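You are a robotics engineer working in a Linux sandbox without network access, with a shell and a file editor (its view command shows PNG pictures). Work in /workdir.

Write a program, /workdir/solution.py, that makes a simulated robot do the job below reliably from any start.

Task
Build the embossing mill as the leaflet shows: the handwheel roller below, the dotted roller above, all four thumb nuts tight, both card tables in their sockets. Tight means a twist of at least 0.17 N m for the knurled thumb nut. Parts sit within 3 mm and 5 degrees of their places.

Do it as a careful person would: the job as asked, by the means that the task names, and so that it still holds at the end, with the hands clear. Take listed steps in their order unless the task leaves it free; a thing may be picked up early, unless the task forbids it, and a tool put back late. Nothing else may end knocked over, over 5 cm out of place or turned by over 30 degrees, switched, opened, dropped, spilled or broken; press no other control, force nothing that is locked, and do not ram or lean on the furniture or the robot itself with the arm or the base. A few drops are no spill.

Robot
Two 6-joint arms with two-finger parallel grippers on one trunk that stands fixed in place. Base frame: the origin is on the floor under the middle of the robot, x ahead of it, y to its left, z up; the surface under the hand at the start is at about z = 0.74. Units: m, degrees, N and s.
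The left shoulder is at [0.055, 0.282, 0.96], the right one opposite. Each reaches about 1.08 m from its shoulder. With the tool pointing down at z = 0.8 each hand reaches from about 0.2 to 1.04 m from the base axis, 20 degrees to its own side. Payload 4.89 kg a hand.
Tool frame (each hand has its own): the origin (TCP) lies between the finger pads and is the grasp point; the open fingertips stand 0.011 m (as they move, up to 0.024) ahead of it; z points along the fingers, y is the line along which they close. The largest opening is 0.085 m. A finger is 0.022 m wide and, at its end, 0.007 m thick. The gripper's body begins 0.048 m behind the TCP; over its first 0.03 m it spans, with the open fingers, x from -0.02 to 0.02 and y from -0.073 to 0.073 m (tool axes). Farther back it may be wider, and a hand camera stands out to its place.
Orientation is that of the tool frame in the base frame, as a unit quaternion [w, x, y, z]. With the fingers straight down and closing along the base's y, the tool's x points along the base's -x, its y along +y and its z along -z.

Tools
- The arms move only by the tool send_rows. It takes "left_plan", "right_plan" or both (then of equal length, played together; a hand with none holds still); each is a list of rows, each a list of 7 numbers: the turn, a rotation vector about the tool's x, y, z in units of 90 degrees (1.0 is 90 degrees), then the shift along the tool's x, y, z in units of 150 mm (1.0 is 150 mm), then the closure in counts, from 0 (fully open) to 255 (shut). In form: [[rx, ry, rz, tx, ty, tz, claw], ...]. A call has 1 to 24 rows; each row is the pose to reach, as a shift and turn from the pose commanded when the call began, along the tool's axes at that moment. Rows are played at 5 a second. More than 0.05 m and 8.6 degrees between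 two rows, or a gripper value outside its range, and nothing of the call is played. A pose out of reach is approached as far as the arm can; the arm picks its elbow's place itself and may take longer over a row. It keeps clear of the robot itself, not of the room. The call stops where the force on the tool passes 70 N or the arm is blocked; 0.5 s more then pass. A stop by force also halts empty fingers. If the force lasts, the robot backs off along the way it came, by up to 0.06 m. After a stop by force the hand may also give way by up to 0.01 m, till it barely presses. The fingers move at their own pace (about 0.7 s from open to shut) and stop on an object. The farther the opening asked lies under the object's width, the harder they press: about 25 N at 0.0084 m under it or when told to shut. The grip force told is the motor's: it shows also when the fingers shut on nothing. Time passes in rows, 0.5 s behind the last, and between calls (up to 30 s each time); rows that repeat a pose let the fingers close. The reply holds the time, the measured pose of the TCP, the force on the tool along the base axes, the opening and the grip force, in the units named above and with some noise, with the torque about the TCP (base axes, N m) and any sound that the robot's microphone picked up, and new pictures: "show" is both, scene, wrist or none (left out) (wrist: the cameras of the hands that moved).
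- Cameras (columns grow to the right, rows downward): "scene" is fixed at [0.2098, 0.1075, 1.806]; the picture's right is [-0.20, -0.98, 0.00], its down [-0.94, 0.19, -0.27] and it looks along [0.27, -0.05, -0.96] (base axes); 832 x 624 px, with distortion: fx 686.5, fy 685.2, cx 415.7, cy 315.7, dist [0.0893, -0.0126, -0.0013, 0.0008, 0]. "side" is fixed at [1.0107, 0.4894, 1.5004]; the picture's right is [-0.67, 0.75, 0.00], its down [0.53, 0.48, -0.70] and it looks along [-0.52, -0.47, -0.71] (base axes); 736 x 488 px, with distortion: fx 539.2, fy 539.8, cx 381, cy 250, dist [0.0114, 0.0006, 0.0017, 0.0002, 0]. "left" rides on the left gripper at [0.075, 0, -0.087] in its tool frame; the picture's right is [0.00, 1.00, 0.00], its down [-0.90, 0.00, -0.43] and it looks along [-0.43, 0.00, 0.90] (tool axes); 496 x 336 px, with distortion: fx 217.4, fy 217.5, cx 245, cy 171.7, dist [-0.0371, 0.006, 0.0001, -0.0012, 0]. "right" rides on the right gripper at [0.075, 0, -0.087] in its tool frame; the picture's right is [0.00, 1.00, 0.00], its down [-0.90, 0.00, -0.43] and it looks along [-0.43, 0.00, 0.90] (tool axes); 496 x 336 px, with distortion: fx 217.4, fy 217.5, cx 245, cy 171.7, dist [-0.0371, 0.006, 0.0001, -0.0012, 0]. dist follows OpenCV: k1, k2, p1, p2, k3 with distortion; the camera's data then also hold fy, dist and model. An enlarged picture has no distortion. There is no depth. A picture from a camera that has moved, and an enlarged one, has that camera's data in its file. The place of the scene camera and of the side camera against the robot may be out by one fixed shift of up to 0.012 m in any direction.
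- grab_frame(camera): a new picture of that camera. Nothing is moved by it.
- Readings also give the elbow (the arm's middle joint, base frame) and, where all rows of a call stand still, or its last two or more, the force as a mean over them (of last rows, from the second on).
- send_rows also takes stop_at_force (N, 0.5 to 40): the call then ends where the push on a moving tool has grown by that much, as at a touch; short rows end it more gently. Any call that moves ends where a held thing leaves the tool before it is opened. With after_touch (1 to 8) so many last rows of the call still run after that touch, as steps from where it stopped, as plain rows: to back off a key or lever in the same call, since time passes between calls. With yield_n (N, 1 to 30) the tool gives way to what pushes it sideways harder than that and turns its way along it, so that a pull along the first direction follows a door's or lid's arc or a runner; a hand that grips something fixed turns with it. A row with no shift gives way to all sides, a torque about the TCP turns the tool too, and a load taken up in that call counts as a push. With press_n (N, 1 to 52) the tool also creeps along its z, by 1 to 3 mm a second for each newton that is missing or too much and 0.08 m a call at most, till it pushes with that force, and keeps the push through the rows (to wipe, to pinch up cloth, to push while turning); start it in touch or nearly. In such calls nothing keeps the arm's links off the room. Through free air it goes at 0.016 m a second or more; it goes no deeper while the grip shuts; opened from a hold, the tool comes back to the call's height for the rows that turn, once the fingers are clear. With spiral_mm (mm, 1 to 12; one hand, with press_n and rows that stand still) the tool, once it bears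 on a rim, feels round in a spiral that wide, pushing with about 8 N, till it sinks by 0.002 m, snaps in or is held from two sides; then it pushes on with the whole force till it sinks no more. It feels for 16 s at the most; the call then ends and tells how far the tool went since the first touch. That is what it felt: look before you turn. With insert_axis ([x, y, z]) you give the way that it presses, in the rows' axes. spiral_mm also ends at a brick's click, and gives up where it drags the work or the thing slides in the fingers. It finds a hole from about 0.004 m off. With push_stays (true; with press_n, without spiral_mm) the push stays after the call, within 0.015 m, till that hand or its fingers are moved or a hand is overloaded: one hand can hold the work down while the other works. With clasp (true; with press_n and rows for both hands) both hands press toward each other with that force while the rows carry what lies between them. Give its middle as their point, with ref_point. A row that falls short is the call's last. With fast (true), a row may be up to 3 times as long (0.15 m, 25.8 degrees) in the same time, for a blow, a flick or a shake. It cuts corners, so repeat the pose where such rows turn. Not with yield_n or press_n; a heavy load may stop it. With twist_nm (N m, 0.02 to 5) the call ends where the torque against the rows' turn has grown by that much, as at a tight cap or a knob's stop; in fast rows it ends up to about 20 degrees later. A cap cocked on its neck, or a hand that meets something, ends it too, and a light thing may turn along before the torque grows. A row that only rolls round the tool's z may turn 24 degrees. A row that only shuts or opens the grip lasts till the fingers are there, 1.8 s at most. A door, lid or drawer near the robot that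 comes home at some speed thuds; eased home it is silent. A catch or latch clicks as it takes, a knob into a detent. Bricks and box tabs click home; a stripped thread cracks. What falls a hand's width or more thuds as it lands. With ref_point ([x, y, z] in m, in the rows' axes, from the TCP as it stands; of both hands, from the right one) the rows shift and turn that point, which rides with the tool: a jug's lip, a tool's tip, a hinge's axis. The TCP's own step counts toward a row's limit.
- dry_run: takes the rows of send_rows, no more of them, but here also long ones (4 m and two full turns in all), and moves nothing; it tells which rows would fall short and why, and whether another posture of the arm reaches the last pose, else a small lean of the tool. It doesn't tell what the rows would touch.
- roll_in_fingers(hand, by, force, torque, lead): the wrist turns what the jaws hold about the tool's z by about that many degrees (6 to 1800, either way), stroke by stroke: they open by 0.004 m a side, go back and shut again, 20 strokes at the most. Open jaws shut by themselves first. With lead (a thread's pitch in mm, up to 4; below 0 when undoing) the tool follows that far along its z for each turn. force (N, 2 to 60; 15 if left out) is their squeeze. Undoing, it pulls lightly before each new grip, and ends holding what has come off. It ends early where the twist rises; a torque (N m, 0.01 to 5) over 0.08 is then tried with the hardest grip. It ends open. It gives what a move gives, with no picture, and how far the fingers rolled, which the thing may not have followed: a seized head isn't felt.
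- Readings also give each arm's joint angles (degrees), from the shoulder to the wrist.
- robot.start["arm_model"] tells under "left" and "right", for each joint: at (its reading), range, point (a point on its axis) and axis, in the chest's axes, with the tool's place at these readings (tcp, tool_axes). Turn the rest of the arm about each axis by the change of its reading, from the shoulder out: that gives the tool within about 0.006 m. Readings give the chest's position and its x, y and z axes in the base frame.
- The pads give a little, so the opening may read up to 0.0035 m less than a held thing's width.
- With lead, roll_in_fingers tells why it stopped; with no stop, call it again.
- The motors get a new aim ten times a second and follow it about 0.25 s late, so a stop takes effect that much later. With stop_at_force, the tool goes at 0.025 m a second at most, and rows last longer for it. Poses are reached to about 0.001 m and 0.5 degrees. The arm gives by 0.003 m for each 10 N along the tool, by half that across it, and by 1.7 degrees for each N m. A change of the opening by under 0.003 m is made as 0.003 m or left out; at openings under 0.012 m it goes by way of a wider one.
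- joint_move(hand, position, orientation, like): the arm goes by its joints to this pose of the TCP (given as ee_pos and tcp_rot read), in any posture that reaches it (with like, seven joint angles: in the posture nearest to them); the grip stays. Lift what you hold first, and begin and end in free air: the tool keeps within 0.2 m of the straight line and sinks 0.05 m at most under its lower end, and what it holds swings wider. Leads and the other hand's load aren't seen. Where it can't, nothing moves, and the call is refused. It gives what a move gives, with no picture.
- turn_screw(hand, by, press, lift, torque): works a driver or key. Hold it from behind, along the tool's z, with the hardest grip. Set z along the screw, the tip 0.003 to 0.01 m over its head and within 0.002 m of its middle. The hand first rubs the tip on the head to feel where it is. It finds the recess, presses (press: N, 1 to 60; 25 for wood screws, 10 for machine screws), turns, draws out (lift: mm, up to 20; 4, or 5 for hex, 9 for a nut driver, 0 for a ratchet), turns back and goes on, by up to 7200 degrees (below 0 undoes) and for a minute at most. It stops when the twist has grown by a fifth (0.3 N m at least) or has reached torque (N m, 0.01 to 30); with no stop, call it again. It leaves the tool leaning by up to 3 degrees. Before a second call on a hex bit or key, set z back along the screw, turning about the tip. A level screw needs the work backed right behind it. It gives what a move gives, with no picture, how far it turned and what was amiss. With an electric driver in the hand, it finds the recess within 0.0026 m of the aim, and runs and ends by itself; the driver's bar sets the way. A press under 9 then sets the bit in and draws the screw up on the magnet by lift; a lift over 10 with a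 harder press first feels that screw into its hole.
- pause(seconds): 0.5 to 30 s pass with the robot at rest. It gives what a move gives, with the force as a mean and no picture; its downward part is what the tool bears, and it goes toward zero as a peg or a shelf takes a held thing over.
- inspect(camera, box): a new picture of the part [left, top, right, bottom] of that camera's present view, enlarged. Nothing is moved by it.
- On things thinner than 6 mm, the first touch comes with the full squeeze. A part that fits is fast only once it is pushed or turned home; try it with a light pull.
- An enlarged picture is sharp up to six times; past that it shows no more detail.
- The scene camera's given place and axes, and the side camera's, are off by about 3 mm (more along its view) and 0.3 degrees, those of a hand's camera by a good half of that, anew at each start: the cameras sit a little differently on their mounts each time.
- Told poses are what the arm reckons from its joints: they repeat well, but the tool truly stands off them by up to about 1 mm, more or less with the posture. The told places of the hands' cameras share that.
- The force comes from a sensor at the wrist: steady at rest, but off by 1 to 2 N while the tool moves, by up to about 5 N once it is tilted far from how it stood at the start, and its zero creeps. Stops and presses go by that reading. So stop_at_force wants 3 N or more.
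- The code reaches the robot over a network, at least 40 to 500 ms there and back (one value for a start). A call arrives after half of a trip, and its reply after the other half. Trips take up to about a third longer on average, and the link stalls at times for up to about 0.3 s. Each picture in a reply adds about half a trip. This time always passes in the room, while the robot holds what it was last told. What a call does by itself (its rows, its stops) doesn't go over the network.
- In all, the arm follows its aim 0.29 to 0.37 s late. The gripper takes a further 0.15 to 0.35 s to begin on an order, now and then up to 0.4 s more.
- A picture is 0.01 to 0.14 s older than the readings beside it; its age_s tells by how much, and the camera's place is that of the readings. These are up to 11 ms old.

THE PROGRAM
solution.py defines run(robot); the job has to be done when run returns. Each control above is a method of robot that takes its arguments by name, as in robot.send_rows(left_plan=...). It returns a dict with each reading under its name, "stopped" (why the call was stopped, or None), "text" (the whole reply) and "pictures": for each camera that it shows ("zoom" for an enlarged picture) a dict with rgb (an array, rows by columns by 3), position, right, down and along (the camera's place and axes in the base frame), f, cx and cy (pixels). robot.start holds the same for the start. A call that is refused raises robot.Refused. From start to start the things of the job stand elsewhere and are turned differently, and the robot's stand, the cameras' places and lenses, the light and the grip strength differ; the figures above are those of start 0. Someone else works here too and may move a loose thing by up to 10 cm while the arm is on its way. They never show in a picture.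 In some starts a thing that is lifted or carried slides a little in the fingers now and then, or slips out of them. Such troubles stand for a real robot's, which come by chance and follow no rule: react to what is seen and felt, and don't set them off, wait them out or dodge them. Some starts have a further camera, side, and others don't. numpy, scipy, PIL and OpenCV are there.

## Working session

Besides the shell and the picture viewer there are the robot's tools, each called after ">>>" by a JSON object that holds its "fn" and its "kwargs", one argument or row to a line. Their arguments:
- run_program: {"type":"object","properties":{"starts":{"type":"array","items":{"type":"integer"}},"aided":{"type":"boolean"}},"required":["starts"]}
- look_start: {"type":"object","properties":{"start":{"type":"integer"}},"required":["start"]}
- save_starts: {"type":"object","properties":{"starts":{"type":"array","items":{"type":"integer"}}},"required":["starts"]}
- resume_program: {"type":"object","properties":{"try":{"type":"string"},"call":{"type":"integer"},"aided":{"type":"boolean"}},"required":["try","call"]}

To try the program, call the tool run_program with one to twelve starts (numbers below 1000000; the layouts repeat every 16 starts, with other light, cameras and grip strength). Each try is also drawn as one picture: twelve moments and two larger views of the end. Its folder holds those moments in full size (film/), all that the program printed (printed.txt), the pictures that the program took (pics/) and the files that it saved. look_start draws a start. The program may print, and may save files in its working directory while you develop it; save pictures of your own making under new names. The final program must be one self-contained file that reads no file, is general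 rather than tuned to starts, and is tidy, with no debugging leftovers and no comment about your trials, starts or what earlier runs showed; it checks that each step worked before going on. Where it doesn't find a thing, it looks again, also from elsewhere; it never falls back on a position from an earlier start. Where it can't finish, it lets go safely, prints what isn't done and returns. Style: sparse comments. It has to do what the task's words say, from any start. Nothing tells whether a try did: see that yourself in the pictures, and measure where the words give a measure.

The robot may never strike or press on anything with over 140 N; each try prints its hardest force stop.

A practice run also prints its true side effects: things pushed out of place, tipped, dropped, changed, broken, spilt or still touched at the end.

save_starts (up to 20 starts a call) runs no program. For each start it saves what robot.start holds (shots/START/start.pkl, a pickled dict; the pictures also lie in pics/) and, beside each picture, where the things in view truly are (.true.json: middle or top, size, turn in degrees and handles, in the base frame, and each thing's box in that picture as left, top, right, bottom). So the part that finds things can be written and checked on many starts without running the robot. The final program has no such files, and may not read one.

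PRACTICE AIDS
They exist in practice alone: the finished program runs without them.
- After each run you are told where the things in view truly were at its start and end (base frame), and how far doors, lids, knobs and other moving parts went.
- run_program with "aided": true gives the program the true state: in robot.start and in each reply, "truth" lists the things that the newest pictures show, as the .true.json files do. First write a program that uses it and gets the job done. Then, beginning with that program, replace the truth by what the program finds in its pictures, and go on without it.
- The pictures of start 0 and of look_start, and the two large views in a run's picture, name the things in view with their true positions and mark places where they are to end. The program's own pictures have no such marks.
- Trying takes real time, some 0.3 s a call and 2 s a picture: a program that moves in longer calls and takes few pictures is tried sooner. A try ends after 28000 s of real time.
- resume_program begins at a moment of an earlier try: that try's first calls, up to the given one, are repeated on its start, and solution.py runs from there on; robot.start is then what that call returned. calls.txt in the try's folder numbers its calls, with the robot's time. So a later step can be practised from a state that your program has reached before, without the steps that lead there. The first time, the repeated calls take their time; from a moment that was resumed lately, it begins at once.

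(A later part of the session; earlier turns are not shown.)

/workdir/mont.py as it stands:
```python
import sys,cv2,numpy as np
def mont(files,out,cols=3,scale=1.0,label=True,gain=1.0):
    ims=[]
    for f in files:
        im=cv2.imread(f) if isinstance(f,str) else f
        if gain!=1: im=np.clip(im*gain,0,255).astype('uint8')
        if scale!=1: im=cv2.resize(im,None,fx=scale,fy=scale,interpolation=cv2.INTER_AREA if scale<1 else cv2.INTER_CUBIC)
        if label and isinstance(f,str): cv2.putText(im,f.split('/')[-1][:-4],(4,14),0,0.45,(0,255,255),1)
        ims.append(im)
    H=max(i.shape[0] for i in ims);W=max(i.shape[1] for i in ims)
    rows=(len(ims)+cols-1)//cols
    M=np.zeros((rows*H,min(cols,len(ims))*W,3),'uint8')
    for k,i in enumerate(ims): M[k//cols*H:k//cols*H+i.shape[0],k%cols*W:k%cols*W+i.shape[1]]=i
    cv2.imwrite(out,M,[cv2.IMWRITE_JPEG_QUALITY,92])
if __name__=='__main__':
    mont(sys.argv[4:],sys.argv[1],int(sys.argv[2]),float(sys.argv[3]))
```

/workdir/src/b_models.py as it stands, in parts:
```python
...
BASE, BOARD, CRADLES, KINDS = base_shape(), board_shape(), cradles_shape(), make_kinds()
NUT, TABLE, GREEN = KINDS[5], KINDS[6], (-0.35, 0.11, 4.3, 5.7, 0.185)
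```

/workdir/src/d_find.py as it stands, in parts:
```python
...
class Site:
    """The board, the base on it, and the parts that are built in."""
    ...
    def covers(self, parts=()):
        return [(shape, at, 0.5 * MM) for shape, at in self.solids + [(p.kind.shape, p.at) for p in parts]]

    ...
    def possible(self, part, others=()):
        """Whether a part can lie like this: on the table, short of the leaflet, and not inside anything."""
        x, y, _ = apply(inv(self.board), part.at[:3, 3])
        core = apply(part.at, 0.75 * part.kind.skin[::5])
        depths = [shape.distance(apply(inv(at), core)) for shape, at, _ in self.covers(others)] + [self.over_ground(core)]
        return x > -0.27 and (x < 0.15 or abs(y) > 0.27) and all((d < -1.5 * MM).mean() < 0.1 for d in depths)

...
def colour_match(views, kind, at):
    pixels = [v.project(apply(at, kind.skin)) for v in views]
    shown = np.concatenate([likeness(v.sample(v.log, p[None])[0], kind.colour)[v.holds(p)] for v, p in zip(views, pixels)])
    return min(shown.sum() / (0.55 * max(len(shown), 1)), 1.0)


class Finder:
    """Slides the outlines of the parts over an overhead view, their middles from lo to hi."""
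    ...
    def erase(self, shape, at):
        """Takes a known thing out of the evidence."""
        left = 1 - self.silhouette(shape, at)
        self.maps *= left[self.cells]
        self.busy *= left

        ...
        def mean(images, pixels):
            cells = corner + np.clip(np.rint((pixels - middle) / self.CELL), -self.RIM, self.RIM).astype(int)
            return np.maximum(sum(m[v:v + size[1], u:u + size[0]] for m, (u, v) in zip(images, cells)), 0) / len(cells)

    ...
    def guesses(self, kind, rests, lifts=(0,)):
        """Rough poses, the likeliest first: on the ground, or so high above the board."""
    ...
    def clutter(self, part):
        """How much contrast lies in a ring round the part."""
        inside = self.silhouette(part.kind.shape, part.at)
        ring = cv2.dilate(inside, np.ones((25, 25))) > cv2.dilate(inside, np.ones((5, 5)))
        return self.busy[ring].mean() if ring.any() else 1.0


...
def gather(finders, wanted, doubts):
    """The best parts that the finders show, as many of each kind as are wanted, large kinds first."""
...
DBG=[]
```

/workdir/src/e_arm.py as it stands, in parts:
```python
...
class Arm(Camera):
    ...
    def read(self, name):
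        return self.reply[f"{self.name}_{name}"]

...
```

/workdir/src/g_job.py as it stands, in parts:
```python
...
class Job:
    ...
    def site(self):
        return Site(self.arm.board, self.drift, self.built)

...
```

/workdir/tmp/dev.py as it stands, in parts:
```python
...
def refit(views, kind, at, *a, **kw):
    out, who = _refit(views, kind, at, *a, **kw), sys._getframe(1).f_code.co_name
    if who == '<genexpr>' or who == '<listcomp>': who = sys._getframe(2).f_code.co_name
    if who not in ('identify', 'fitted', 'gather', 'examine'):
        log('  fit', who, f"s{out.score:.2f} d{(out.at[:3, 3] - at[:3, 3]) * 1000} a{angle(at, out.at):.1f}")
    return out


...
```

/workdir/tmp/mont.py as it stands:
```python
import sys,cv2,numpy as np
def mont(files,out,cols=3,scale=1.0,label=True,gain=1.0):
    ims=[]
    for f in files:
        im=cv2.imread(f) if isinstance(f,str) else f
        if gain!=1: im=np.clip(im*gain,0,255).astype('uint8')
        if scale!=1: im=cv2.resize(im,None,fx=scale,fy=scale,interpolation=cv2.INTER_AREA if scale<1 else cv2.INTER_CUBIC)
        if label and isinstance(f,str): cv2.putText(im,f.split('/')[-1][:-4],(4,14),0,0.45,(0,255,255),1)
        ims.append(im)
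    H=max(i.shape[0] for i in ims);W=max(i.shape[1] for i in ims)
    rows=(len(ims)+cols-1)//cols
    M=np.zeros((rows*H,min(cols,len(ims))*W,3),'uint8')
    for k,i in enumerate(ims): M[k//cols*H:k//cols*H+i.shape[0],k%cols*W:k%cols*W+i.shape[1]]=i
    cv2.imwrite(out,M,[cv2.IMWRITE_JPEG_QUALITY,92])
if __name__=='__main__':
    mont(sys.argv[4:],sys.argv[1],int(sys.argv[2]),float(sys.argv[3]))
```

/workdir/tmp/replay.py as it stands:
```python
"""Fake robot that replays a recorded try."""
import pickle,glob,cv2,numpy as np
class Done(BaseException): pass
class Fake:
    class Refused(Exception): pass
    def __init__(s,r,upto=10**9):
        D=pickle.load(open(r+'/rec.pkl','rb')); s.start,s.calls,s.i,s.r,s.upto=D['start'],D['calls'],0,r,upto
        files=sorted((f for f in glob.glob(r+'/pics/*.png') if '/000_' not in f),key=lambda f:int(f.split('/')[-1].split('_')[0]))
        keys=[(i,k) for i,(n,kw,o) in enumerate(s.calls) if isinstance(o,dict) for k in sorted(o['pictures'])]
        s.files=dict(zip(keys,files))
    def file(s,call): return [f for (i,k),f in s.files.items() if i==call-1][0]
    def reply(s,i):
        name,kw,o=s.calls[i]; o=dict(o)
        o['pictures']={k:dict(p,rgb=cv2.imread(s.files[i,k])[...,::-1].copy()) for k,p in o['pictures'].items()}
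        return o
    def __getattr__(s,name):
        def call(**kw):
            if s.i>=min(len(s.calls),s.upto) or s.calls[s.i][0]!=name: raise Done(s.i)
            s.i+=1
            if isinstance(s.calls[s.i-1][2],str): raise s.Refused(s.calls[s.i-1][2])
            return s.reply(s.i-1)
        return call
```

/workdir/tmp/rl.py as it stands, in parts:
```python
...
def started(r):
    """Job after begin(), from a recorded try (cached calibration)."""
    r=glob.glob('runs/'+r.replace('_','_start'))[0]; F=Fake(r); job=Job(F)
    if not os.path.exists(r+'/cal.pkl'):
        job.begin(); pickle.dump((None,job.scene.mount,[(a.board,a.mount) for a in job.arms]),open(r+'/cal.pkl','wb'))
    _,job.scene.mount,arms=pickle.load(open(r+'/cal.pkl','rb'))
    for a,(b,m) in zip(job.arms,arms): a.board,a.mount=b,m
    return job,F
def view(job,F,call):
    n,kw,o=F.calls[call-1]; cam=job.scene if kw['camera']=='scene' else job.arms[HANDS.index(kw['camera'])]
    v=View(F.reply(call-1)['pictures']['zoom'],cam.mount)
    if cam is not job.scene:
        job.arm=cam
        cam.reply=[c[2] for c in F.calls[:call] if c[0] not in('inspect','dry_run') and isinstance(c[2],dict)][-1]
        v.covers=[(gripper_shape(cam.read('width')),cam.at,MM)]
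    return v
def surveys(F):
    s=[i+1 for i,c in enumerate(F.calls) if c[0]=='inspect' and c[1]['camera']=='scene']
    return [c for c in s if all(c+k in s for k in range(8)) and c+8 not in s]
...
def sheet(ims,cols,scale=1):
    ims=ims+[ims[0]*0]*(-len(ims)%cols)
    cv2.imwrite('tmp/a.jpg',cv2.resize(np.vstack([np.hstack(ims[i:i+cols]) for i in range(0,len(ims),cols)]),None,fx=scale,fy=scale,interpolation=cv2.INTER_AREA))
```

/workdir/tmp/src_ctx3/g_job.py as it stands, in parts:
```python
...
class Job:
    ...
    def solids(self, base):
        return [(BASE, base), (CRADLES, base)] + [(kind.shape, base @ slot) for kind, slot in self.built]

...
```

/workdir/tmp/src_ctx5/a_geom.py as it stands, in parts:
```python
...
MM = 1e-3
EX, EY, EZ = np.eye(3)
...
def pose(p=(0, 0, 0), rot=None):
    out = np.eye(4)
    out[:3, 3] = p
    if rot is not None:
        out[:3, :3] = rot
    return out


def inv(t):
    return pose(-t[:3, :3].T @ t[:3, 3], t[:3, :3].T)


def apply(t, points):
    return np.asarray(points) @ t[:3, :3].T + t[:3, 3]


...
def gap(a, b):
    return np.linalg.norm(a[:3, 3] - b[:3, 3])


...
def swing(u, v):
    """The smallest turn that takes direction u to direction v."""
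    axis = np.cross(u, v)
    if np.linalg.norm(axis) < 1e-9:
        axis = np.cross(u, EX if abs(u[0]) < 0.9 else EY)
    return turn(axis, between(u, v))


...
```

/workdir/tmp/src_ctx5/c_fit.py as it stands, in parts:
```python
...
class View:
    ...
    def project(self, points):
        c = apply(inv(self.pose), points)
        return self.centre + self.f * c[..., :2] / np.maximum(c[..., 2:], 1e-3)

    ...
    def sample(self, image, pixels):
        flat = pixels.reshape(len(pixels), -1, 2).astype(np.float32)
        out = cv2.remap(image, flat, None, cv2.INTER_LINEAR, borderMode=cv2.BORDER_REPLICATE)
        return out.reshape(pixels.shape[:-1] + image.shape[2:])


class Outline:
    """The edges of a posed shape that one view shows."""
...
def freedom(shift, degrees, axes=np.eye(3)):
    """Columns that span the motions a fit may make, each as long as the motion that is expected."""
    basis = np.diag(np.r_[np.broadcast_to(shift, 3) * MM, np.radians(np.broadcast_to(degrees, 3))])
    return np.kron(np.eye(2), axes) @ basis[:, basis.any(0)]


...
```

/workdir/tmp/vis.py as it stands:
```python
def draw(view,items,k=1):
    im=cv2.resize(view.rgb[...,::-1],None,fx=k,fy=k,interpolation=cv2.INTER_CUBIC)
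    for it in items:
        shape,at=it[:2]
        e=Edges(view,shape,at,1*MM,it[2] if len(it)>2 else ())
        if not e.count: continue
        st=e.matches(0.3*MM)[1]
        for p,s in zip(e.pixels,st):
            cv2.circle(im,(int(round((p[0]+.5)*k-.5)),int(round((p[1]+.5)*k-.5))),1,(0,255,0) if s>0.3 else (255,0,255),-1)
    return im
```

```bash
cd /workdir && sed -n 1,400p runs/017_start186/log.txt | grep -v " - send\| - dry" | sed 's/  */ /g' | cut -c1-150 | head -90; cat tmp/t18.py; cat tmp/lib.py | head -70
```

```text
 0 0 begin
 35 47 base [482. 40. 749.4] -0.03 mount [-0.8 -0.1 -3.5]
 35 47 base [482.7 40.9 748.7] 0.05 mount [ 0.2 0.5 -0.6]
 35 47 survey
 68 90 <dotted roller [-144.5 121.1 30.6] z[-0. 4. 57.2] h90.9 s0.40>
 68 90 <card table [ 81.2 347.1 23.7] z[ 1.6 -0.7 57.3] h162.2 s0.60>
 68 90 <card table [ 45.2 -392.6 18.7] z[ 0.2 -15. 55.3] h128.2 s0.54>
 68 90 <lower block [ -72.1 -249.8 10.5] z[ 2. -0.6 57.3] h178.2 s0.61>
 68 90 <spacer block [-131.8 261.9 13.2] z[-0.4 -0.2 57.3] h-111.6 s0.68>
 68 90 <spacer block [-145.1 -113.8 13.9] z[56.3 -0.3 10.8] h-154.5 s0.38>
 68 90 <bearing cap [ 95.9 243.1 8.6] z[-0.9 0.2 57.3] h99.1 s0.68>
 68 90 <bearing cap [ 0.4 -205.4 10.2] z[-3.3 -1.5 57.2] h118.1 s0.66>
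 68 90 <thumb nut [-76.9 183.6 6.7] z[ 3.1 0.4 57.2] h90.1 s0.62>
 68 90 <thumb nut [-101.3 40. 7. ] z[ 6.9 8.4 56.3] h90.3 s0.59>
 68 90 <thumb nut [-139.2 -291.1 6.8] z[ 5.1 2.3 57. ] h90.1 s0.52>
 68 90 <thumb nut [ -38.2 -115.9 7. ] z[ 5.7 7.9 56.5] h90.5 s0.52>
 68 90 <lower block [-233.2 92.7 7.9] z[-13.7 1.3 55.6] h-135.0 s0.37>
 68 90 fit_one lower block 0.0000
 68 90 examine <lower block [ -72.1 -249.8 10.5] z[ 2. -0.6 57.3] h178.2 s0.61>
 73 125 identified <lower block [ -72.1 -250. 10.6] z[ 0.1 -0. 57.3] h178.1 s0.74>
 73 125 = examine <lower block [ -72.1 -250. 10.6] z[ 0.1 -0. 57.3] h178.1 s0.74> cpu 2.3
 73 125 plan lower block [ -72.1 -250. 10.6] z[ 0.1 -0. 57.3] h178.1 . . 0.0000
 74 125 = plan <cost 2 w20/36 at[-0. 0. 18.5] tilt0 goal [ 0. -70. 28.] z[ 0. 0. 57.3] h90.0> cpu 0.8
 74 125 pick <lower block [ -72.1 -250. 10.6] z[ 0.1 -0. 57.3] h178.1 s0.74> <cost 2 w20/36 at[-0. 0. 18.5] tilt0 goal [ 0. -70. 28.] z[ 0. 0. 57.3] h
 77 134 fit pick s0.83 d[ 0.1 -0.3 0.3] a0.0
 80 140 insert [ 0. -70. 28.]
 82 145 aim [ 0. -70. 28.]
 82 145 feel_load
 83 145 fit feel_load s0.83 d[-0.3 0.2 0.2] a0.4
 83 145 fit feel_load s0.82 d[-0.3 0.2 0.2] a0.2
 83 145 fit feel_load s0.83 d[-0.3 0.2 0.2] a0.3
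 83 145 fit feel_load s0.83 d[-0.3 0.2 0.2] a0.2
 83 145 = feel_load . cpu 0.1
 83 145 held [ 0.5 0.7 18.1] [ 0.1 -179.7 -0.2]
 84 145 = aim [ 0.4 -70.6 46.4] z[ 0.3 0.2 -57.3] h90.0 cpu 0.2
 84 145 drift [-0. 0.2] 0.01 [0.74, 315.89]
 85 146 aim [ 0. -70. 28.]
 85 146 feel_load
 86 146 fit feel_load s0.81 d[-0.1 -0. -0.2] a0.2
 86 146 fit feel_load s0.81 d[-0.1 -0. -0.2] a0.2
 86 146 fit feel_load s0.81 d[-0.1 -0. -0.2] a0.2
 86 146 fit feel_load s0.81 d[-0.1 0. -0.3] a0.2
 86 146 = feel_load . cpu 0.1
 86 146 held [ 0.6 0.7 18.3] [ 0. -179.5 -0.3]
 87 146 = aim [ 0.4 -70.6 46.6] z[ 0.5 0.2 -57.3] h90.0 cpu 0.2
 87 146 drift [-0.1 0.1] -0.0 [0.77, 312.19]
 88 148 lower 0.7953 3
 89 162 = lower True cpu 0.0
 93 167 seen_in_place lower block [ 0. -70. 28.]
 94 167 fit seen_in_place s0.83 d[-1. -0.3 0.9] a0.6
 94 167 = seen_in_place True cpu 0.0
 94 167 fit_one lower block 0.0000
 95 171 examine <lower block [-232.7 93.3 7.2] z[-13.7 1.3 55.6] h-134.9 s0.37>
 100 177 identified <lower block [-230.5 94.8 9.5] z[-13.7 -0.2 55.6] h-135.4 s0.79>
 100 177 = examine <lower block [-230.5 94.8 9.5] z[-13.7 -0.2 55.6] h-135.4 s0.79> cpu 2.4
 100 177 plan lower block [-230.5 94.8 9.5] z[-13.7 -0.2 55.6] h-135.4 . . 0.0000
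 101 177 = plan <cost 19 w20/36 at[-37.4 0. 22.6] tilt22 goal [-0.1 70.1 28. ] z[ 0. 0. 57.3] h-90.0> cpu 6.3
 101 177 pick <lower block [-230.5 94.8 9.5] z[-13.7 -0.2 55.6] h-135.4 s0.79> <cost 19 w20/36 at[-37.4 0. 22.6] tilt22 goal [-0.1 70.1 28. ] z[ 0. 0.
 104 191 fit pick s0.88 d[-0. -0.4 0.6] a0.0
 107 197 insert [ 0. 70. 28.]
 109 202 aim [ 0. 70. 28.]
 109 202 feel_load
 110 202 fit feel_load s0.86 d[-0.7 0.3 0.4] a0.6
 110 202 fit feel_load s0.86 d[-0.7 0.4 0.4] a0.4
 110 202 fit feel_load s0.86 d[-0.7 0.2 0.4] a0.8
 110 202 fit feel_load s0.87 d[-0.7 0.3 0.4] a0.4
 110 202 = feel_load . cpu 0.1
 110 202 held [26.7 -0.1 34.5] [-175.9 0.4 -36. ]
 111 202 = aim [38.1 69.6 49.5] z[-22.5 0.5 -52.7] h89.6 cpu 0.2
 111 202 drift [-0.1 -0.1] -0.08 [0.81, 295.27]
 112 203 aim [ 0. 70. 28.]
 112 203 feel_load
 113 203 fit feel_load s0.83 d[ 0.2 0.2 -0.3] a0.4
 113 203 fit feel_load s0.85 d[ 0.2 0.2 -0.3] a0.7
 113 203 fit feel_load s0.85 d[ 0.2 0.2 -0.3] a0.4
 113 203 fit feel_load s0.86 d[ 0.2 0.2 -0.3] a0.4
 113 203 = feel_load . cpu 0.1
 113 203 held [26.4 0.1 34.6] [-176.2 0.5 -36.2]
 114 203 = aim [37.8 69.6 49.6] z[-22.6 0.2 -52.7] h89.5 cpu 0.2
 114 203 drift [-0.3 0. ] -0.11 [0.85, 293.37]
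 115 205 lower 0.7990 3
 116 219 = lower True cpu 0.0
 120 225 seen_in_place lower block [ 0. 70. 28.]
 121 225 fit seen_in_place s0.88 d[-0.5 0.1 0.8] a0.8
 121 225 = seen_in_place True cpu 0.0
 121 225 fit_one handwheel roller 0.0000
 121 225 TROUBLE fit_one no handwheel roller is to be seen
 121 225 clear_hand
 121 225 search handwheel roller 1
 124 229 survey
"""survey test: true vs false candidates"""
import pickle,glob,time,os,sys,json
exec(''.join(open(f).read() for f in sorted(glob.glob('src/[a-d]_*.py')))+open('tmp/vis.py').read())
np.set_printoptions(precision=2,suppress=True,linewidth=220)
NAME={'lower block':'lower bearing block','thumb nut':'knurled thumb nut'}
exec(open('tmp/replay.py').read())
def truth(n): return json.load(open(f'shots/{n%16}/pics/000_scene.true.json'))['things']
def cases():
    for r in sorted(glob.glob('runs/00[89]_start*'),key=lambda r:int(r.split('start')[1])%16):
        def f(r=r):
            D=pickle.load(open(r+'/views.pkl','rb')); B=pose(np.array([t for t in D['truth'] if t['name']=='mill base'][0]['centre'])-[0,0,.047])
            sb=View(D['sbase']); fr=freedom((7,7,0),(0,0,1)); f=polish([sb],BASE,search([sb],BASE,B,fr),fr)
            vs=[View(D[f's{i}']) for i in range(8)]
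            for v in vs: v.pose=shifted(v.pose,B[:3,3]-f[:3,3])
            return vs,B,D['truth']
        yield r[5:],f
    for r in sorted(glob.glob('runs/01[02]_start*')):
        def f(r=r):
            F=Fake(r); s=[i for i,c in enumerate(F.calls) if c[0]=='inspect' and c[1]['camera']=='scene']
            c=[c for c in s if all(c+k in s for k in range(8)) and c+8 not in s][0]
            T=truth(int(r.split('start')[1])); B=pose(np.array([t for t in T if t['name']=='mill base'][0]['centre'])-[0,0,.047])
            sb=View(F.reply(1)['pictures']['zoom']); fr=freedom((7,7,0),(0,0,1)); f=polish([sb],BASE,search([sb],BASE,B,fr),fr)
            vs=[View(F.reply(c+k)['pictures']['zoom']) for k in range(8)]
            for v in vs: v.pose=shifted(v.pose,B[:3,3]-f[:3,3])
            return vs,B,T
        yield r[5:],f
if __name__=='__main__':
  for name,f in list(cases())[int(sys.argv[1])::int(sys.argv[2])]:
    vs,B,T=f(); b=B[:3,3]; t0=time.time(); DBG.clear()
    F=Finder(vs,Site(B),b+[-.275,-.49,0],b+[.18,.49,0]); P=gather([F],{k:len(k.slots) for k in KINDS},[]); print(name[-5:],round(time.time()-t0),end=' ')
    for k in KINDS:
        Tk=[t for t in T if t['name']==NAME.get(k.name,k.name)]
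        dist=lambda g,t:np.linalg.norm((apply(g.at,(0,-.016*(k.name[0]=='h'),0))-t['centre'])[:2])*1000
        true=[max([d for d in DBG if d[0].kind is k and dist(d[0],t)<10],key=lambda d:d[0].score,default=None) for t in Tk]
        false=max([d for d in DBG if d[0].kind is k and min([dist(d[0],t) for t in Tk]+[999])>max(k.shape.size*1000,25)],key=lambda d:d[0].score,default=None)
        fmt=lambda d:'--' if d is None else f'{d[0].score*100:.0f}'
        print(k.name[:2],*map(fmt,true),'/'+fmt(false),end='  ')
        if k is NUT:
            w=min(true,key=lambda d:d[0].score if d else -1)
            print('(',np.array(w[1:]) if w else '',np.array(false[1:]) if false else '',((false[0].at[:2,3]-b[:2])*1000).astype(int) if false else '',')',end=' ')
    print(flush=True)
    pickle.dump([(p.kind.name,p.at,p.score) for p in P],open(f'tmp/sv_{name}.pkl','wb'))
import pickle,glob,time,os,sys
exec(''.join(open(f).read() for f in sorted(glob.glob('src/[a-f]_*.py')))+open('tmp/vis.py').read())
from mont import mont
np.set_printoptions(precision=2,suppress=True,linewidth=220)
RUNS=sorted(glob.glob('runs/00[89]_start*'),key=lambda r:int(r.split('start')[1])%16)
def load(r):
    D=pickle.load(open(r+'/views.pkl','rb'))
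    D['B']=pose(np.array([t for t in D['truth'] if t['name']=='mill base'][0]['centre'])-[0,0,.047]); D['parts']=[t for t in D['truth'] if t['name'] not in('mill base','grey work board','embossing mill leaflet')]
    return D
```

```bash
cd /workdir && cat > tmp/t31.py <<'E'
exec(open('tmp/rl.py').read())
job,F=started('017_186')
print([(i+1,c[1]['camera']) for i,c in enumerate(F.calls[:70]) if c[0]=='inspect'])
s=surveys(F); print(s)
vs=[view(job,F,s[0]+k) for k in range(8)]
middle=job.arms[0].board[:3,3]+(-0.045,0,0.012); half=np.array([.23,.49,0])
f=Finder(vs,Site(job.arms[0].board),middle-half,middle+half)
cv2.imwrite('tmp/a.jpg',cv2.resize(np.rot90(f.top.rgb[...,::-1]).copy(),None,fx=.6,fy=.6,interpolation=cv2.INTER_AREA))
print(job.scene.wide.eye)
E
python3 tmp/t31.py | head
```

```text
[(1, 'scene'), (2, 'scene'), (6, 'right'), (9, 'right'), (12, 'right'), (15, 'right'), (18, 'right'), (22, 'left'), (25, 'left'), (28, 'left'), (31, 'left'), (34, 'left'), (36, 'scene'), (37, 'scene'), (38, 'scene'), (39, 'scene'), (40, 'scene'), (41, 'scene'), (42, 'scene'), (43, 'scene'), (46, 'left'), (47, 'left'), (48, 'left'), (49, 'left'), (52, 'left'), (53, 'left'), (54, 'left'), (55, 'left'), (59, 'right'), (60, 'right'), (61, 'right'), (62, 'right'), (65, 'right'), (66, 'right'), (67, 'right'), (68, 'right')]
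[36, 125, 168, 266, 319, 373, 426, 475, 523, 572, 621, 670, 719, 767, 821, 869, 918, 967, 1016, 1065, 1442]
[0.18 0.81 1.43]
```

View /workdir/tmp/a.jpg

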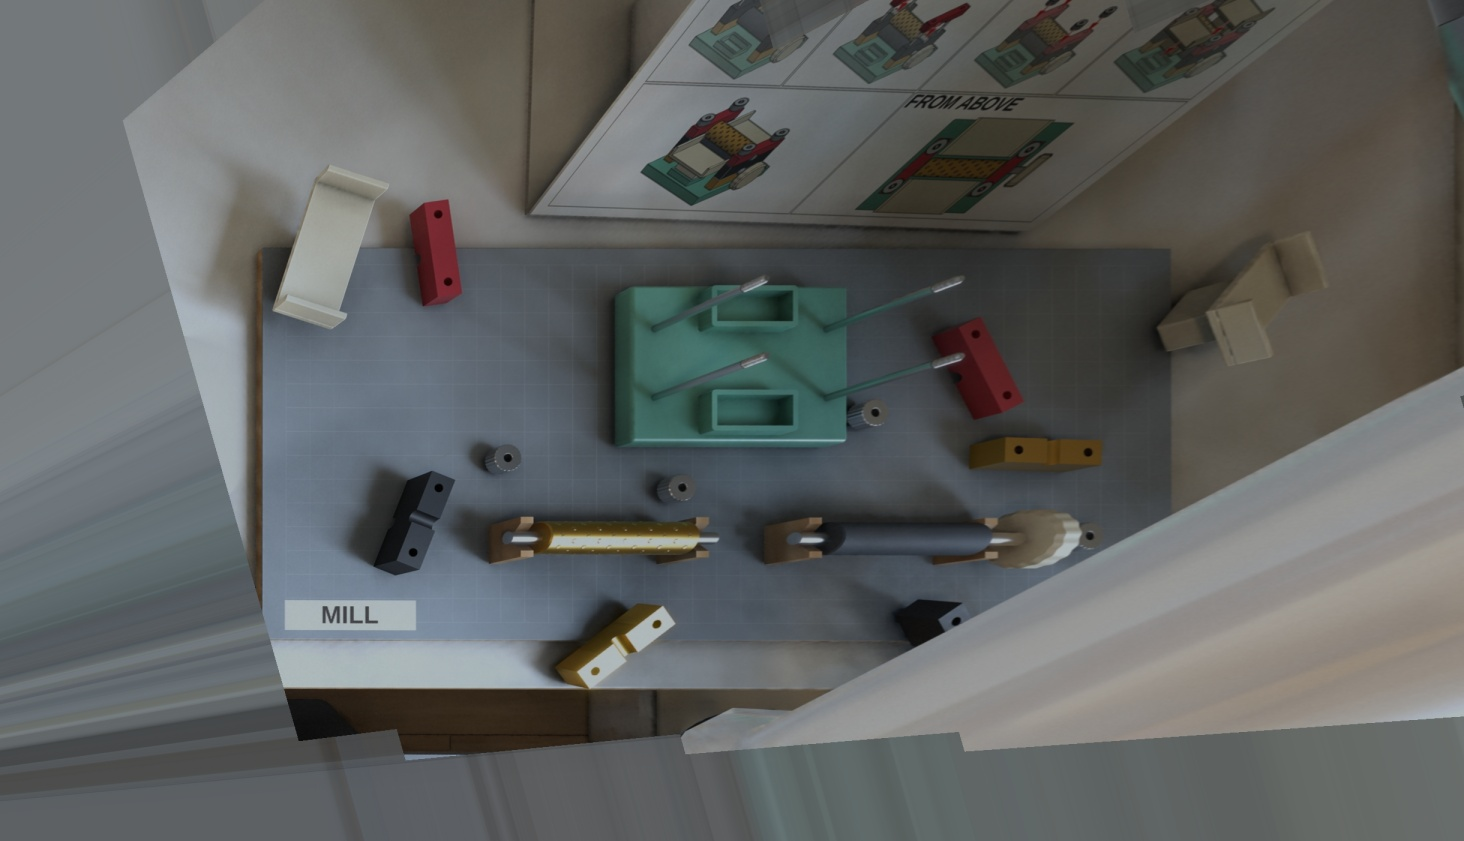

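```bash
cd /workdir && cat > tmp/t31.py <<'E'
exec(open('tmp/rl.py').read())
job,F=started('017_186')
middle=job.arms[0].board[:3,3]+(-0.045,0,0.012); half=np.array([.23,.49,0]); site=Site(job.arms[0].board)
vs=[view(job,F,36+k) for k in range(8)]
fs=[Finder(vs,site,middle-half,middle+half)]; ims=[]
for c,y,w in ((46,.1,.13),(52,.35,.2),(59,-.1,.13),(65,-.35,.2)):
    vs=[view(job,F,c+k) for k in range(4)]; p=middle+y*EY; h=np.array([.23,w,0]); print(vs[0].eye, vs[0].pose[:3,2])
    f=Finder(vs,site,p-h,p+h); fs.append(f)
    ims.append(cv2.resize(np.rot90((f.top.rgb*f.filled[...,None])[...,::-1]).copy(),None,fx=.35,fy=.35,interpolation=cv2.INTER_AREA))
cv2.imwrite('tmp/a.jpg',np.hstack([ims[1],ims[0],ims[2],ims[3]]))
B=inv(site.board)
for f in fs:
    DBG.clear(); gather([f],{k:len(k.slots) for k in KINDS[1:4]},[])
    for k in KINDS[1:4]:
        for d in sorted([d for d in DBG if d[0].kind is k],key=lambda d:-d[0].score)[:3]: print(k.name[:6],(B@d[0].at)[:3,3]*1000,round(d[0].score,2),np.array(d[1:]))
    print()
E
python3 tmp/t31.py | head -70
```

```text
[0.44 0.14 1.14] [ 0.24 -0.   -0.97]
[0.44 0.39 1.14] [ 0.23 -0.01 -0.97]
[ 0.44 -0.06  1.14] [ 0.23 -0.   -0.97]
[ 0.44 -0.31  1.14] [ 0.24  0.   -0.97]
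handwh [-146.18 -122.04   23.28] 0.29 [0.29 0.41 0.08]
handwh [-171.15  252.21   15.25] 0.24 [0.32 0.24 0.08]
handwh [-116.53  260.59   18.58] 0.17 [0.29 0.21 0.14]
spacer [-131.71  266.38   13.34] 0.68 [0.62 0.82 0.02]
spacer [-144.11 -119.77   12.24] 0.36 [0.29 0.54 0.05]
spacer [-131.81  265.9    12.58] 0.32 [0.32 0.38 0.03]
dotted [-147.7   123.33   33.17] 0.25 [0.26 0.3  0.04]
dotted [ -75.06 -264.74   14.15] 0.24 [0.26 0.21 0.  ]
dotted [-147.3   104.36   31.15] 0.18 [0.24 0.18 0.06]

handwh [-73.92  22.84  25.9 ] 0.23 [0.24 0.26 0.03]
handwh [-93.03  40.85  21.22] 0.21 [0.24 0.19 0.02]
handwh [-120.31  103.2    19.34] 0.18 [0.23 0.25 0.09]
spacer [-124.02   65.09   47.73] 0.2 [0.17 0.28 0.03]
spacer [-122.78   59.48   19.75] 0.16 [0.19 0.17 0.03]
spacer [-117.7   157.93   25.89] 0.14 [0.14 0.18 0.02]
dotted [-144.86  114.84   26.93] 0.46 [0.35 0.68 0.03]
dotted [-143.16  142.18   33.14] 0.3 [0.37 0.31 0.08]
dotted [-143.58   65.19   31.22] 0.19 [0.27 0.23 0.1 ]

handwh [-109.67  257.38   24.29] 0.27 [0.32 0.28 0.06]
handwh [-148.17  272.53   23.85] 0.23 [0.26 0.29 0.07]
handwh [-70.06 242.24  29.94] 0.17 [0.24 0.15 0.07]
spacer [-131.35  262.82   13.15] 0.7 [0.62 0.86 0.04]
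spacer [-132.65  259.92   11.13] 0.32 [0.32 0.38 0.04]
spacer [-101.27  257.71   39.65] 0.28 [0.27 0.41 0.08]
dotted [-138.58  199.33   31.83] 0.04 [0.13 0.06 0.12]
dotted [-138.99  157.11   24.92] 0.01 [0.13 0.09 0.17]

handwh [  -0.15 -219.56   14.04] 0.2 [0.32 0.21 0.12]
handwh [-119.18 -222.48   16.75] 0.2 [0.29 0.19 0.08]
handwh [-137.89 -222.83   21.58] 0.15 [0.28 0.17 0.14]
spacer [-21.3  -97.36  39.07] 0.26 [0.28 0.35 0.08]
spacer [-193.11 -149.97   39.44] 0.22 [0.28 0.21 0.05]
spacer [ 142.2  -115.56    8.89] 0.2 [0.33 0.41 0.21]
dotted [ -73.12 -227.85   18.17] 0.16 [0.24 0.16 0.08]
dotted [ -73.27 -215.2    18.53] 0.1 [0.18 0.12 0.08]

handwh [ -72.42 -264.13   28.83] 0.25 [0.33 0.29 0.11]
handwh [ -61.58 -191.49   20.25] 0.22 [0.33 0.2  0.1 ]
handwh [ -71.88 -191.69   33.88] 0.22 [0.31 0.23 0.1 ]
spacer [ 138.03 -539.01   30.6 ] 0.32 [0.32 0.63 0.12]
spacer [ 121.92 -528.07   30.58] 0.28 [0.28 0.58 0.11]
spacer [ 121.22 -169.16   30.54] 0.26 [0.36 0.62 0.3 ]
dotted [ -73.55 -229.89   13.74] 0.2 [0.32 0.16 0.08]
dotted [ -74.12 -271.92   15.86] 0.15 [0.22 0.17 0.08]
dotted [ -73.69 -190.74   13.61] 0.09 [0.2  0.11 0.13]
```

View /workdir/tmp/a.jpg

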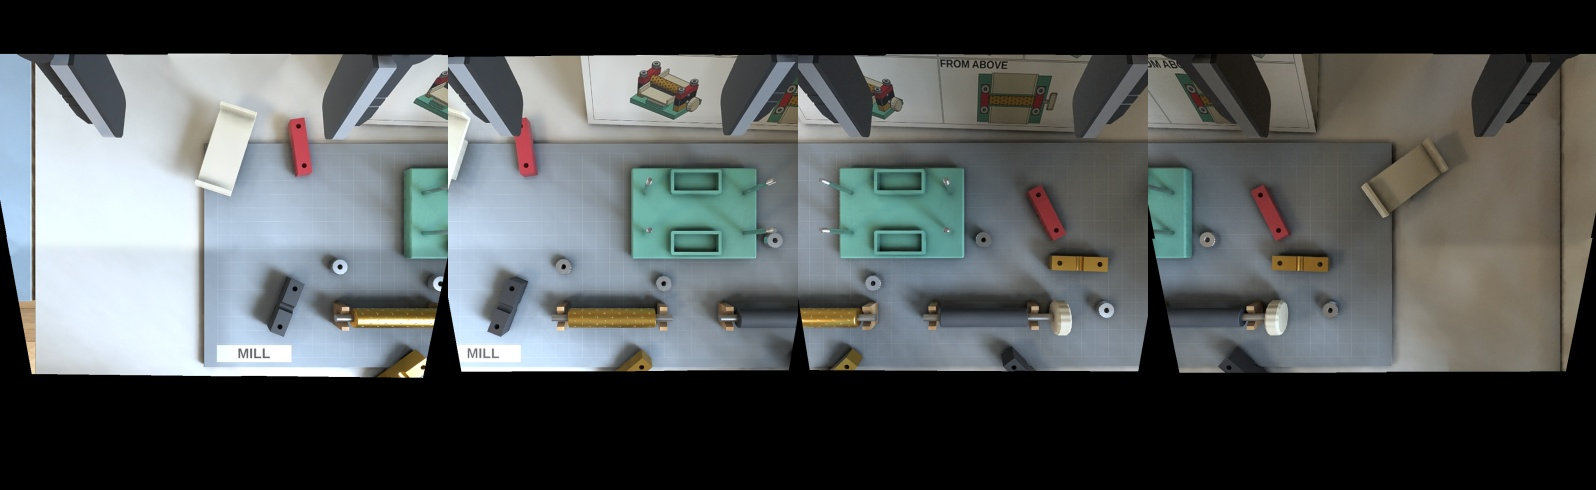

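```bash
cd /workdir && cat > tmp/t32.py <<'E'
exec(open('tmp/rl.py').read())
job,F=started('017_186')
middle=job.arms[0].board[:3,3]+(-0.045,0,0.012); half=np.array([.23,.49,0]); site=Site(job.arms[0].board)
B=inv(site.board); ims=[]
for c,n,y,w,k in ((36,8,0,.49,1),(36,8,0,.49,3),(46,4,.1,.13,3),(59,4,-.1,.13,1)):
    vs=[view(job,F,c+i) for i in range(n)]; p=middle+y*EY; h=np.array([.23,w,0]); k=KINDS[k]
    at=site.board@pose((-.145,.115*(1 if k is KINDS[3] else -1),.025))
    for er in (1,0):
        f=Finder(vs,site,p-h,p+h)
        for s in site.solids[:1+er]: f.erase(*s)
        g=[g for g in f.guesses(k,k.rests) if gap(g.at,at)<.02][:1]
        fit=refit([f.top],k,at,freedom((1.5,1.5,.5),(3,3,2)),site.covers())
        print(c,k.name,er,[(round(x.score,2),(B@x.at)[:3,3]*1000,site.possible(x)) for x in g],round(fit.score,2),(B@fit.at)[:3,3]*1000,round(colour_match([f.top],k,fit.at),2),round(f.clutter(fit),2))
    px=f.top.project(apply(at,np.c_[np.zeros(9),np.linspace(-.05,.05,9),np.full(9,.012)]))
    l=f.top.sample(f.top.log,px[None])[0].mean(0); print('   colour',l[0]-l[1],l[1]-l[2],l[1])
    im=f.top.rgb[...,::-1].copy()
    for q in Outline(f.top,k.shape,fit.at).pixels: cv2.circle(im,tuple(np.rint(q).astype(int)),1,(0,255,0),-1)
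    u,v=np.rint(f.top.project(at[:3,3])).astype(int); ims.append(np.rot90(im[v-280:v+280,u-90:u+90]).copy())
sheet(ims,2,1.4)
E
python3 tmp/t32.py | head -70
```

```text
36 handwheel roller 1 [(np.float32(0.29), array([-145.44, -119.86,   23.61]), True)] 0.47 [-146.87 -118.15   26.28] 1.0 0.07
36 handwheel roller 0 [(np.float32(0.45), array([-145.42, -119.96,   23.54]), True)] 0.47 [-146.93 -117.66   26.57] 1.0 0.12
   colour -0.069489 -0.08608341 4.409301
36 dotted roller 1 [(np.float32(0.26), array([-149.13,  122.94,   33.49]), True)] 0.32 [-146.14  116.39   26.03] 0.56 0.04
36 dotted roller 0 [(np.float32(0.45), array([-149.13,  122.94,   33.49]), True)] 0.32 [-145.93  115.39   25.05] 0.56 0.19
   colour 0.1690278 0.5431695 4.653339
46 dotted roller 1 [(np.float32(0.35), array([-144.25,  119.39,   29.99]), True)] 0.72 [-145.55  114.92   24.41] 1.0 0.03
46 dotted roller 0 [(np.float32(0.55), array([-145.24,  112.38,   26.31]), True)] 0.74 [-145.62  114.93   24.16] 1.0 0.17
   colour 0.17562532 0.5672746 5.0632563
59 handwheel roller 1 [(np.float32(0.24), array([-147.2 , -113.62,   23.54]), True)] 0.58 [-145.21 -114.28   23.07] 1.0 0.04
59 handwheel roller 0 [(np.float32(0.53), array([-146.  , -113.65,   22.6 ]), True)] 0.56 [-143.74 -114.89   28.05] 1.0 0.14
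   colour -0.07180309 -0.09077549 4.793857
```

View /workdir/tmp/a.jpg

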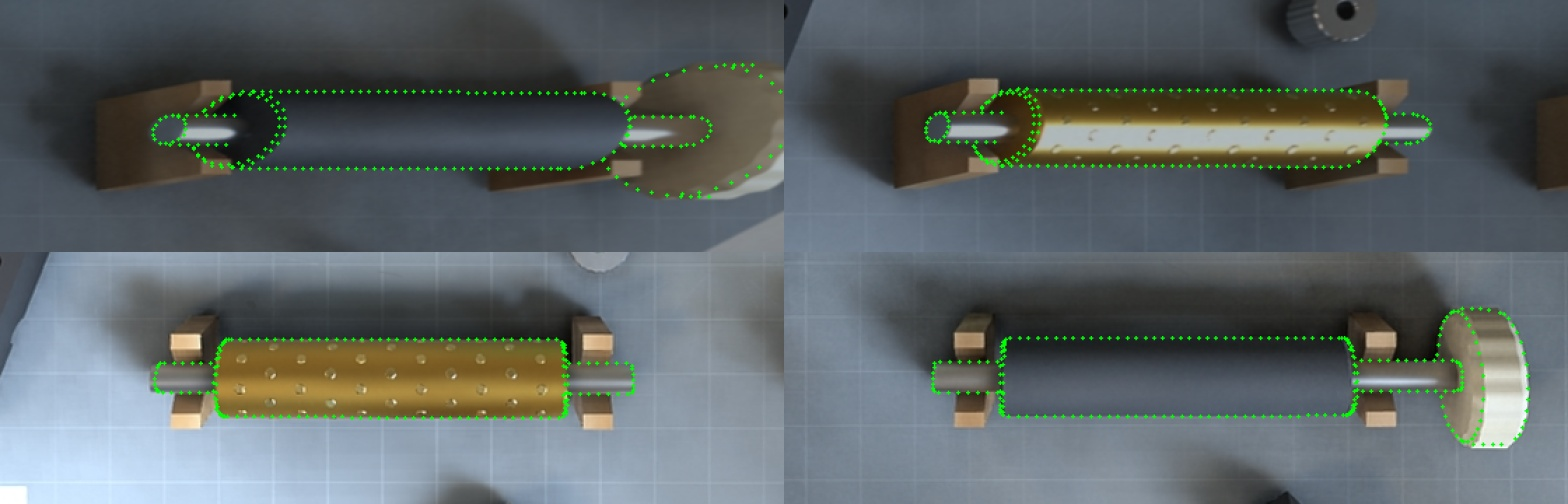

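```bash
cd /workdir; for r in 184 189 178 183; do echo == $r; grep -n "identified <thumb nut\|  examine <thumb nut\| examine <thumb nut" runs/017_start$r/log.txt | grep -v "= examine" | sed 's/  */ /g' | awk '{print}' | cut -d: -f2 | grep -v "z\[ *-\?[0-9]\.[0-9]* *-\?[0-9]\.[0-9]* *5[67]" | cut -c1-110 | head -24; done
```

```text
== 184
 737 1248 examine <thumb nut [ 17.7 -103.2 10.8] z[ 0.5 57.3 0.8] h-87.2 s0.49>
 742 1255 identified <thumb nut [ -6.2 -83.8 42.1] z[ -0.5 -57.3 -0. ] h122.6 s0.39>
 743 1288 examine <thumb nut [ -5.6 -82.6 41.4] z[ -0.4 -57.3 -0. ] h144.8 s0.39>
 748 1295 identified <thumb nut [ -6. -90.6 50.6] z[ -0.6 -57.3 -0. ] h144.8 s0.19>
1055 1993 examine <thumb nut [-161.5 -300.2 7.6] z[12.5 3.7 55.8] h90.5 s0.49>
1125 2122 examine <thumb nut [ -18.9 -103. 11.5] z[-1.7 57.3 0.5] h-83.2 s0.39>
1130 2129 identified <thumb nut [ -6.7 -87.2 42.4] z[-2.4 57.3 0. ] h122.6 s0.47>
1131 2163 examine <thumb nut [ -6. -86. 41.7] z[-2.5 57.2 0. ] h144.8 s0.47>
1136 2169 identified <thumb nut [ -6.4 -87.2 45.5] z[ 0.4 57.3 0. ] h144.8 s0.31>
1174 2251 examine <thumb nut [-202.1 318.9 10.4] z[-0.3 57.1 -4.2] h87.7 s0.38>
1179 2256 identified <thumb nut [-202.5 321.7 12.6] z[ 1. -57.3 -0. ] h144.8 s0.34>
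1216 2303 examine <thumb nut [ 17.6 -102.7 10.8] z[ 0.4 57.3 0.8] h-87.2 s0.44>
1221 2338 identified <thumb nut [ -6. -87.1 43.5] z[ 0.9 57.3 0. ] h122.6 s0.43>
1222 2372 examine <thumb nut [ -5.3 -85.9 42.8] z[ 0.8 57.3 0. ] h144.8 s0.43>
1227 2379 identified <thumb nut [ -6.2 -87.4 44.2] z[ 1.9 57.3 0. ] h144.8 s0.28>
1499 2826 examine <thumb nut [ -11.6 -103.1 10.8] z[-0.4 57.3 0.6] h-85.6 s0.51>
1504 2861 identified <thumb nut [ -5.9 -86.6 72.2] z[ 3.6 -55.9 -12.3] h93.8 s0.32>
1542 2936 examine <thumb nut [ 21.2 -102.9 11.5] z[ 0.3 57.3 0.6] h-83.0 s0.43>
1547 2941 identified <thumb nut [ -3.7 -90.6 56.3] z[ 0.9 57. 6.2] h89.3 s0.33>
1584 2984 examine <thumb nut [-201.7 322.7 10.8] z[ 0.2 -57.2 2.9] h90.2 s0.42>
1589 3018 identified <thumb nut [-202.5 321.9 12.7] z[ -0.2 -57.3 -0. ] h144.8 s0.36>
== 189
 929 1560 examine <thumb nut [-200.9 322.1 10.1] z[ -0. -57.2 2.4] h89.3 s0.43>
 934 1566 identified <thumb nut [-206.1 316.9 12.2] z[49.2 -0. 29.3] h0.0 s0.33>
 971 1606 examine <thumb nut [-236.1 -163.7 1.9] z[-57.2 -2.1 -2.6] h178.8 s0.38>
 976 1642 identified <thumb nut [-236.2 -162.4 2.8] z[-57.3 -1.8 0.1] h-179.9 s0.44>
1041 1778 examine <thumb nut [ -74.8 -388.8 2.5] z[ -0.3 56.2 -11. ] h89.6 s0.40>
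1046 1784 identified <thumb nut [ -99.3 -392.5 21.4] z[-48.8 13.8 -26.6] h-15.8 s0.16>
1084 1861 examine <thumb nut [ 22.1 -97. 11.8] z[-0.3 57.3 1.2] h-81.7 s0.40>
1089 1866 identified <thumb nut [ 6.6 -92.2 15.3] z[ 0.2 -57.3 -0. ] h-179.9 s0.37>
1090 1899 examine <thumb nut [ 6.5 -92.4 14.3] z[ 0.2 -57.3 -0. ] h164.7 s0.37>
1095 1905 identified <thumb nut [ -3.7 -94. 65.6] z[ 2.3 57.3 0. ] h164.7 s0.17>
1194 2072 examine <thumb nut [-200.3 321.9 10.9] z[ 0.6 57.2 -3.2] h85.8 s0.42>
1199 2107 identified <thumb nut [-206.3 314.3 12.7] z[49.4 -0.4 29.1] h-0.4 s0.30>
1236 2151 examine <thumb nut [ 20.9 -96.6 10.8] z[ 0.8 57.3 1.2] h-84.1 s0.41>
1241 2186 identified <thumb nut [ 4.2 -92.1 16.7] z[ 0.2 -57.3 -0. ] h-179.9 s0.42>
1242 2219 examine <thumb nut [ 4.1 -92.3 15.7] z[ 0.2 -57.3 -0. ] h164.7 s0.42>
1247 2225 identified <thumb nut [ -4. -94. 67.7] z[ 2.9 57.2 0. ] h164.7 s0.17>
1351 2421 examine <thumb nut [ 92.8 343.9 10. ] z[ -9.3 -56.5 -1.8] h-97.8 s0.46>
1569 2794 examine <thumb nut [-200.5 321.7 10.1] z[ -0.1 -57.2 2.6] h89.4 s0.44>
1574 2799 identified <thumb nut [-208.5 320.6 9.2] z[ 0.9 57.3 0. ] h164.7 s0.31>
1611 2843 examine <thumb nut [ 22.9 -97.1 10.8] z[ 0.3 57.3 1.4] h-85.3 s0.41>
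1616 2878 identified <thumb nut [ 5.5 -92.4 14.6] z[ -0.6 -57.3 0. ] h-179.9 s0.37>
== 178
 998 2067 examine <thumb nut [-200.8 320.7 10.2] z[ 0.2 57.2 -3.3] h88.4 s0.43>
1003 2075 identified <thumb nut [-203.4 309.6 9.7] z[ 0.5 -56.7 8.1] h-89.8 s0.26>
1039 2135 examine <thumb nut [ 77.7 -392.5 -1.8] z[ -0.4 -13.9 55.6] h88.9 s0.45>
1044 2174 identified <thumb nut [ 76.7 -391.9 -0.8] z[ 2.9 -19.1 53.9] h-81.5 s0.73>
== 183
 407 749 examine <thumb nut [-98.9 52. 5. ] z[-3.1 13. 55.7] h89.7 s0.53>
 441 799 identified <thumb nut [ -3.2 -86.3 84.2] z[ -0.1 53.3 -21. ] h-89.9 s0.15>
 441 799 examine <thumb nut [-98.5 55.4 7.1] z[-13.6 -2.2 55.6] h90.2 s0.53>
1489 2430 examine <thumb nut [-202.2 320.4 10.3] z[ -0.3 -57.2 2.4] h89.4 s0.45>
1494 2436 identified <thumb nut [-206.6 307.5 7. ] z[-0.9 56.5 -9.5] h-89.2 s0.24>
```

```bash
cd /workdir && cat > tmp/t33.py <<'E'
exec(open('tmp/rl.py').read())
ims=[]
def crop(v,at,r=70,out=320):
    im=v.rgb[...,::-1].copy(); 
    sc=v.f/np.linalg.norm(v.eye-at[:3,3]); u,w=v.project(at[:3,3]); k=out/(2*r*MM*sc)
    M=np.array([[k,0,out/2-k*u],[0,k,out/2-k*w]]); im=cv2.warpAffine(im,M,(out,out),flags=cv2.INTER_CUBIC)
    for q in Outline(v,NUT.shape,at).pixels: cv2.circle(im,tuple(np.rint(M@np.r_[q,1]).astype(int)),1,(0,255,0),-1)
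    return im
for r,c,p,z,c2,p2,z2 in (('017_184',737,(17.7,-103.2,10.8),(0,1,0),737,(-6.2,-83.8,42.1),(0,-1,0)),('017_184',1499,(-11.6,-103.1,10.8),(0,1,0),1125,(-6.7,-87.2,42.4),(0,1,0)),('017_189',1236,(20.9,-96.6,10.8),(0,1,0),1236,(4.2,-92.1,16.7),(0,-1,0)),('017_189',1194,(-200.3,321.9,10.9),(0,1,0),971,(-236.2,-162.4,2.8),(-1,0,0))):
    job,F=started(r); s=[x for x in surveys(F) if x<c][-1]; B=job.arms[0].board
    at=B@pose(np.array(p)*MM,swing(EZ,z)); vs=[view(job,F,s+k) for k in range(8)]
    v=min(vs,key=lambda v:np.linalg.norm(v.project(at[:3,3])-v.centre)); ims.append(crop(v,at,45))
    cs=[i+1 for i in range(c2,c2+6) if F.calls[i][0]=='inspect'][:2]; at=B@pose(np.array(p2)*MM,swing(EZ,z2))
    ims+=[crop(view(job,F,i),at,45) for i in cs]
sheet(ims,6,.8)
E
python3 tmp/t33.py | head -70
```

```text
(no output)
```

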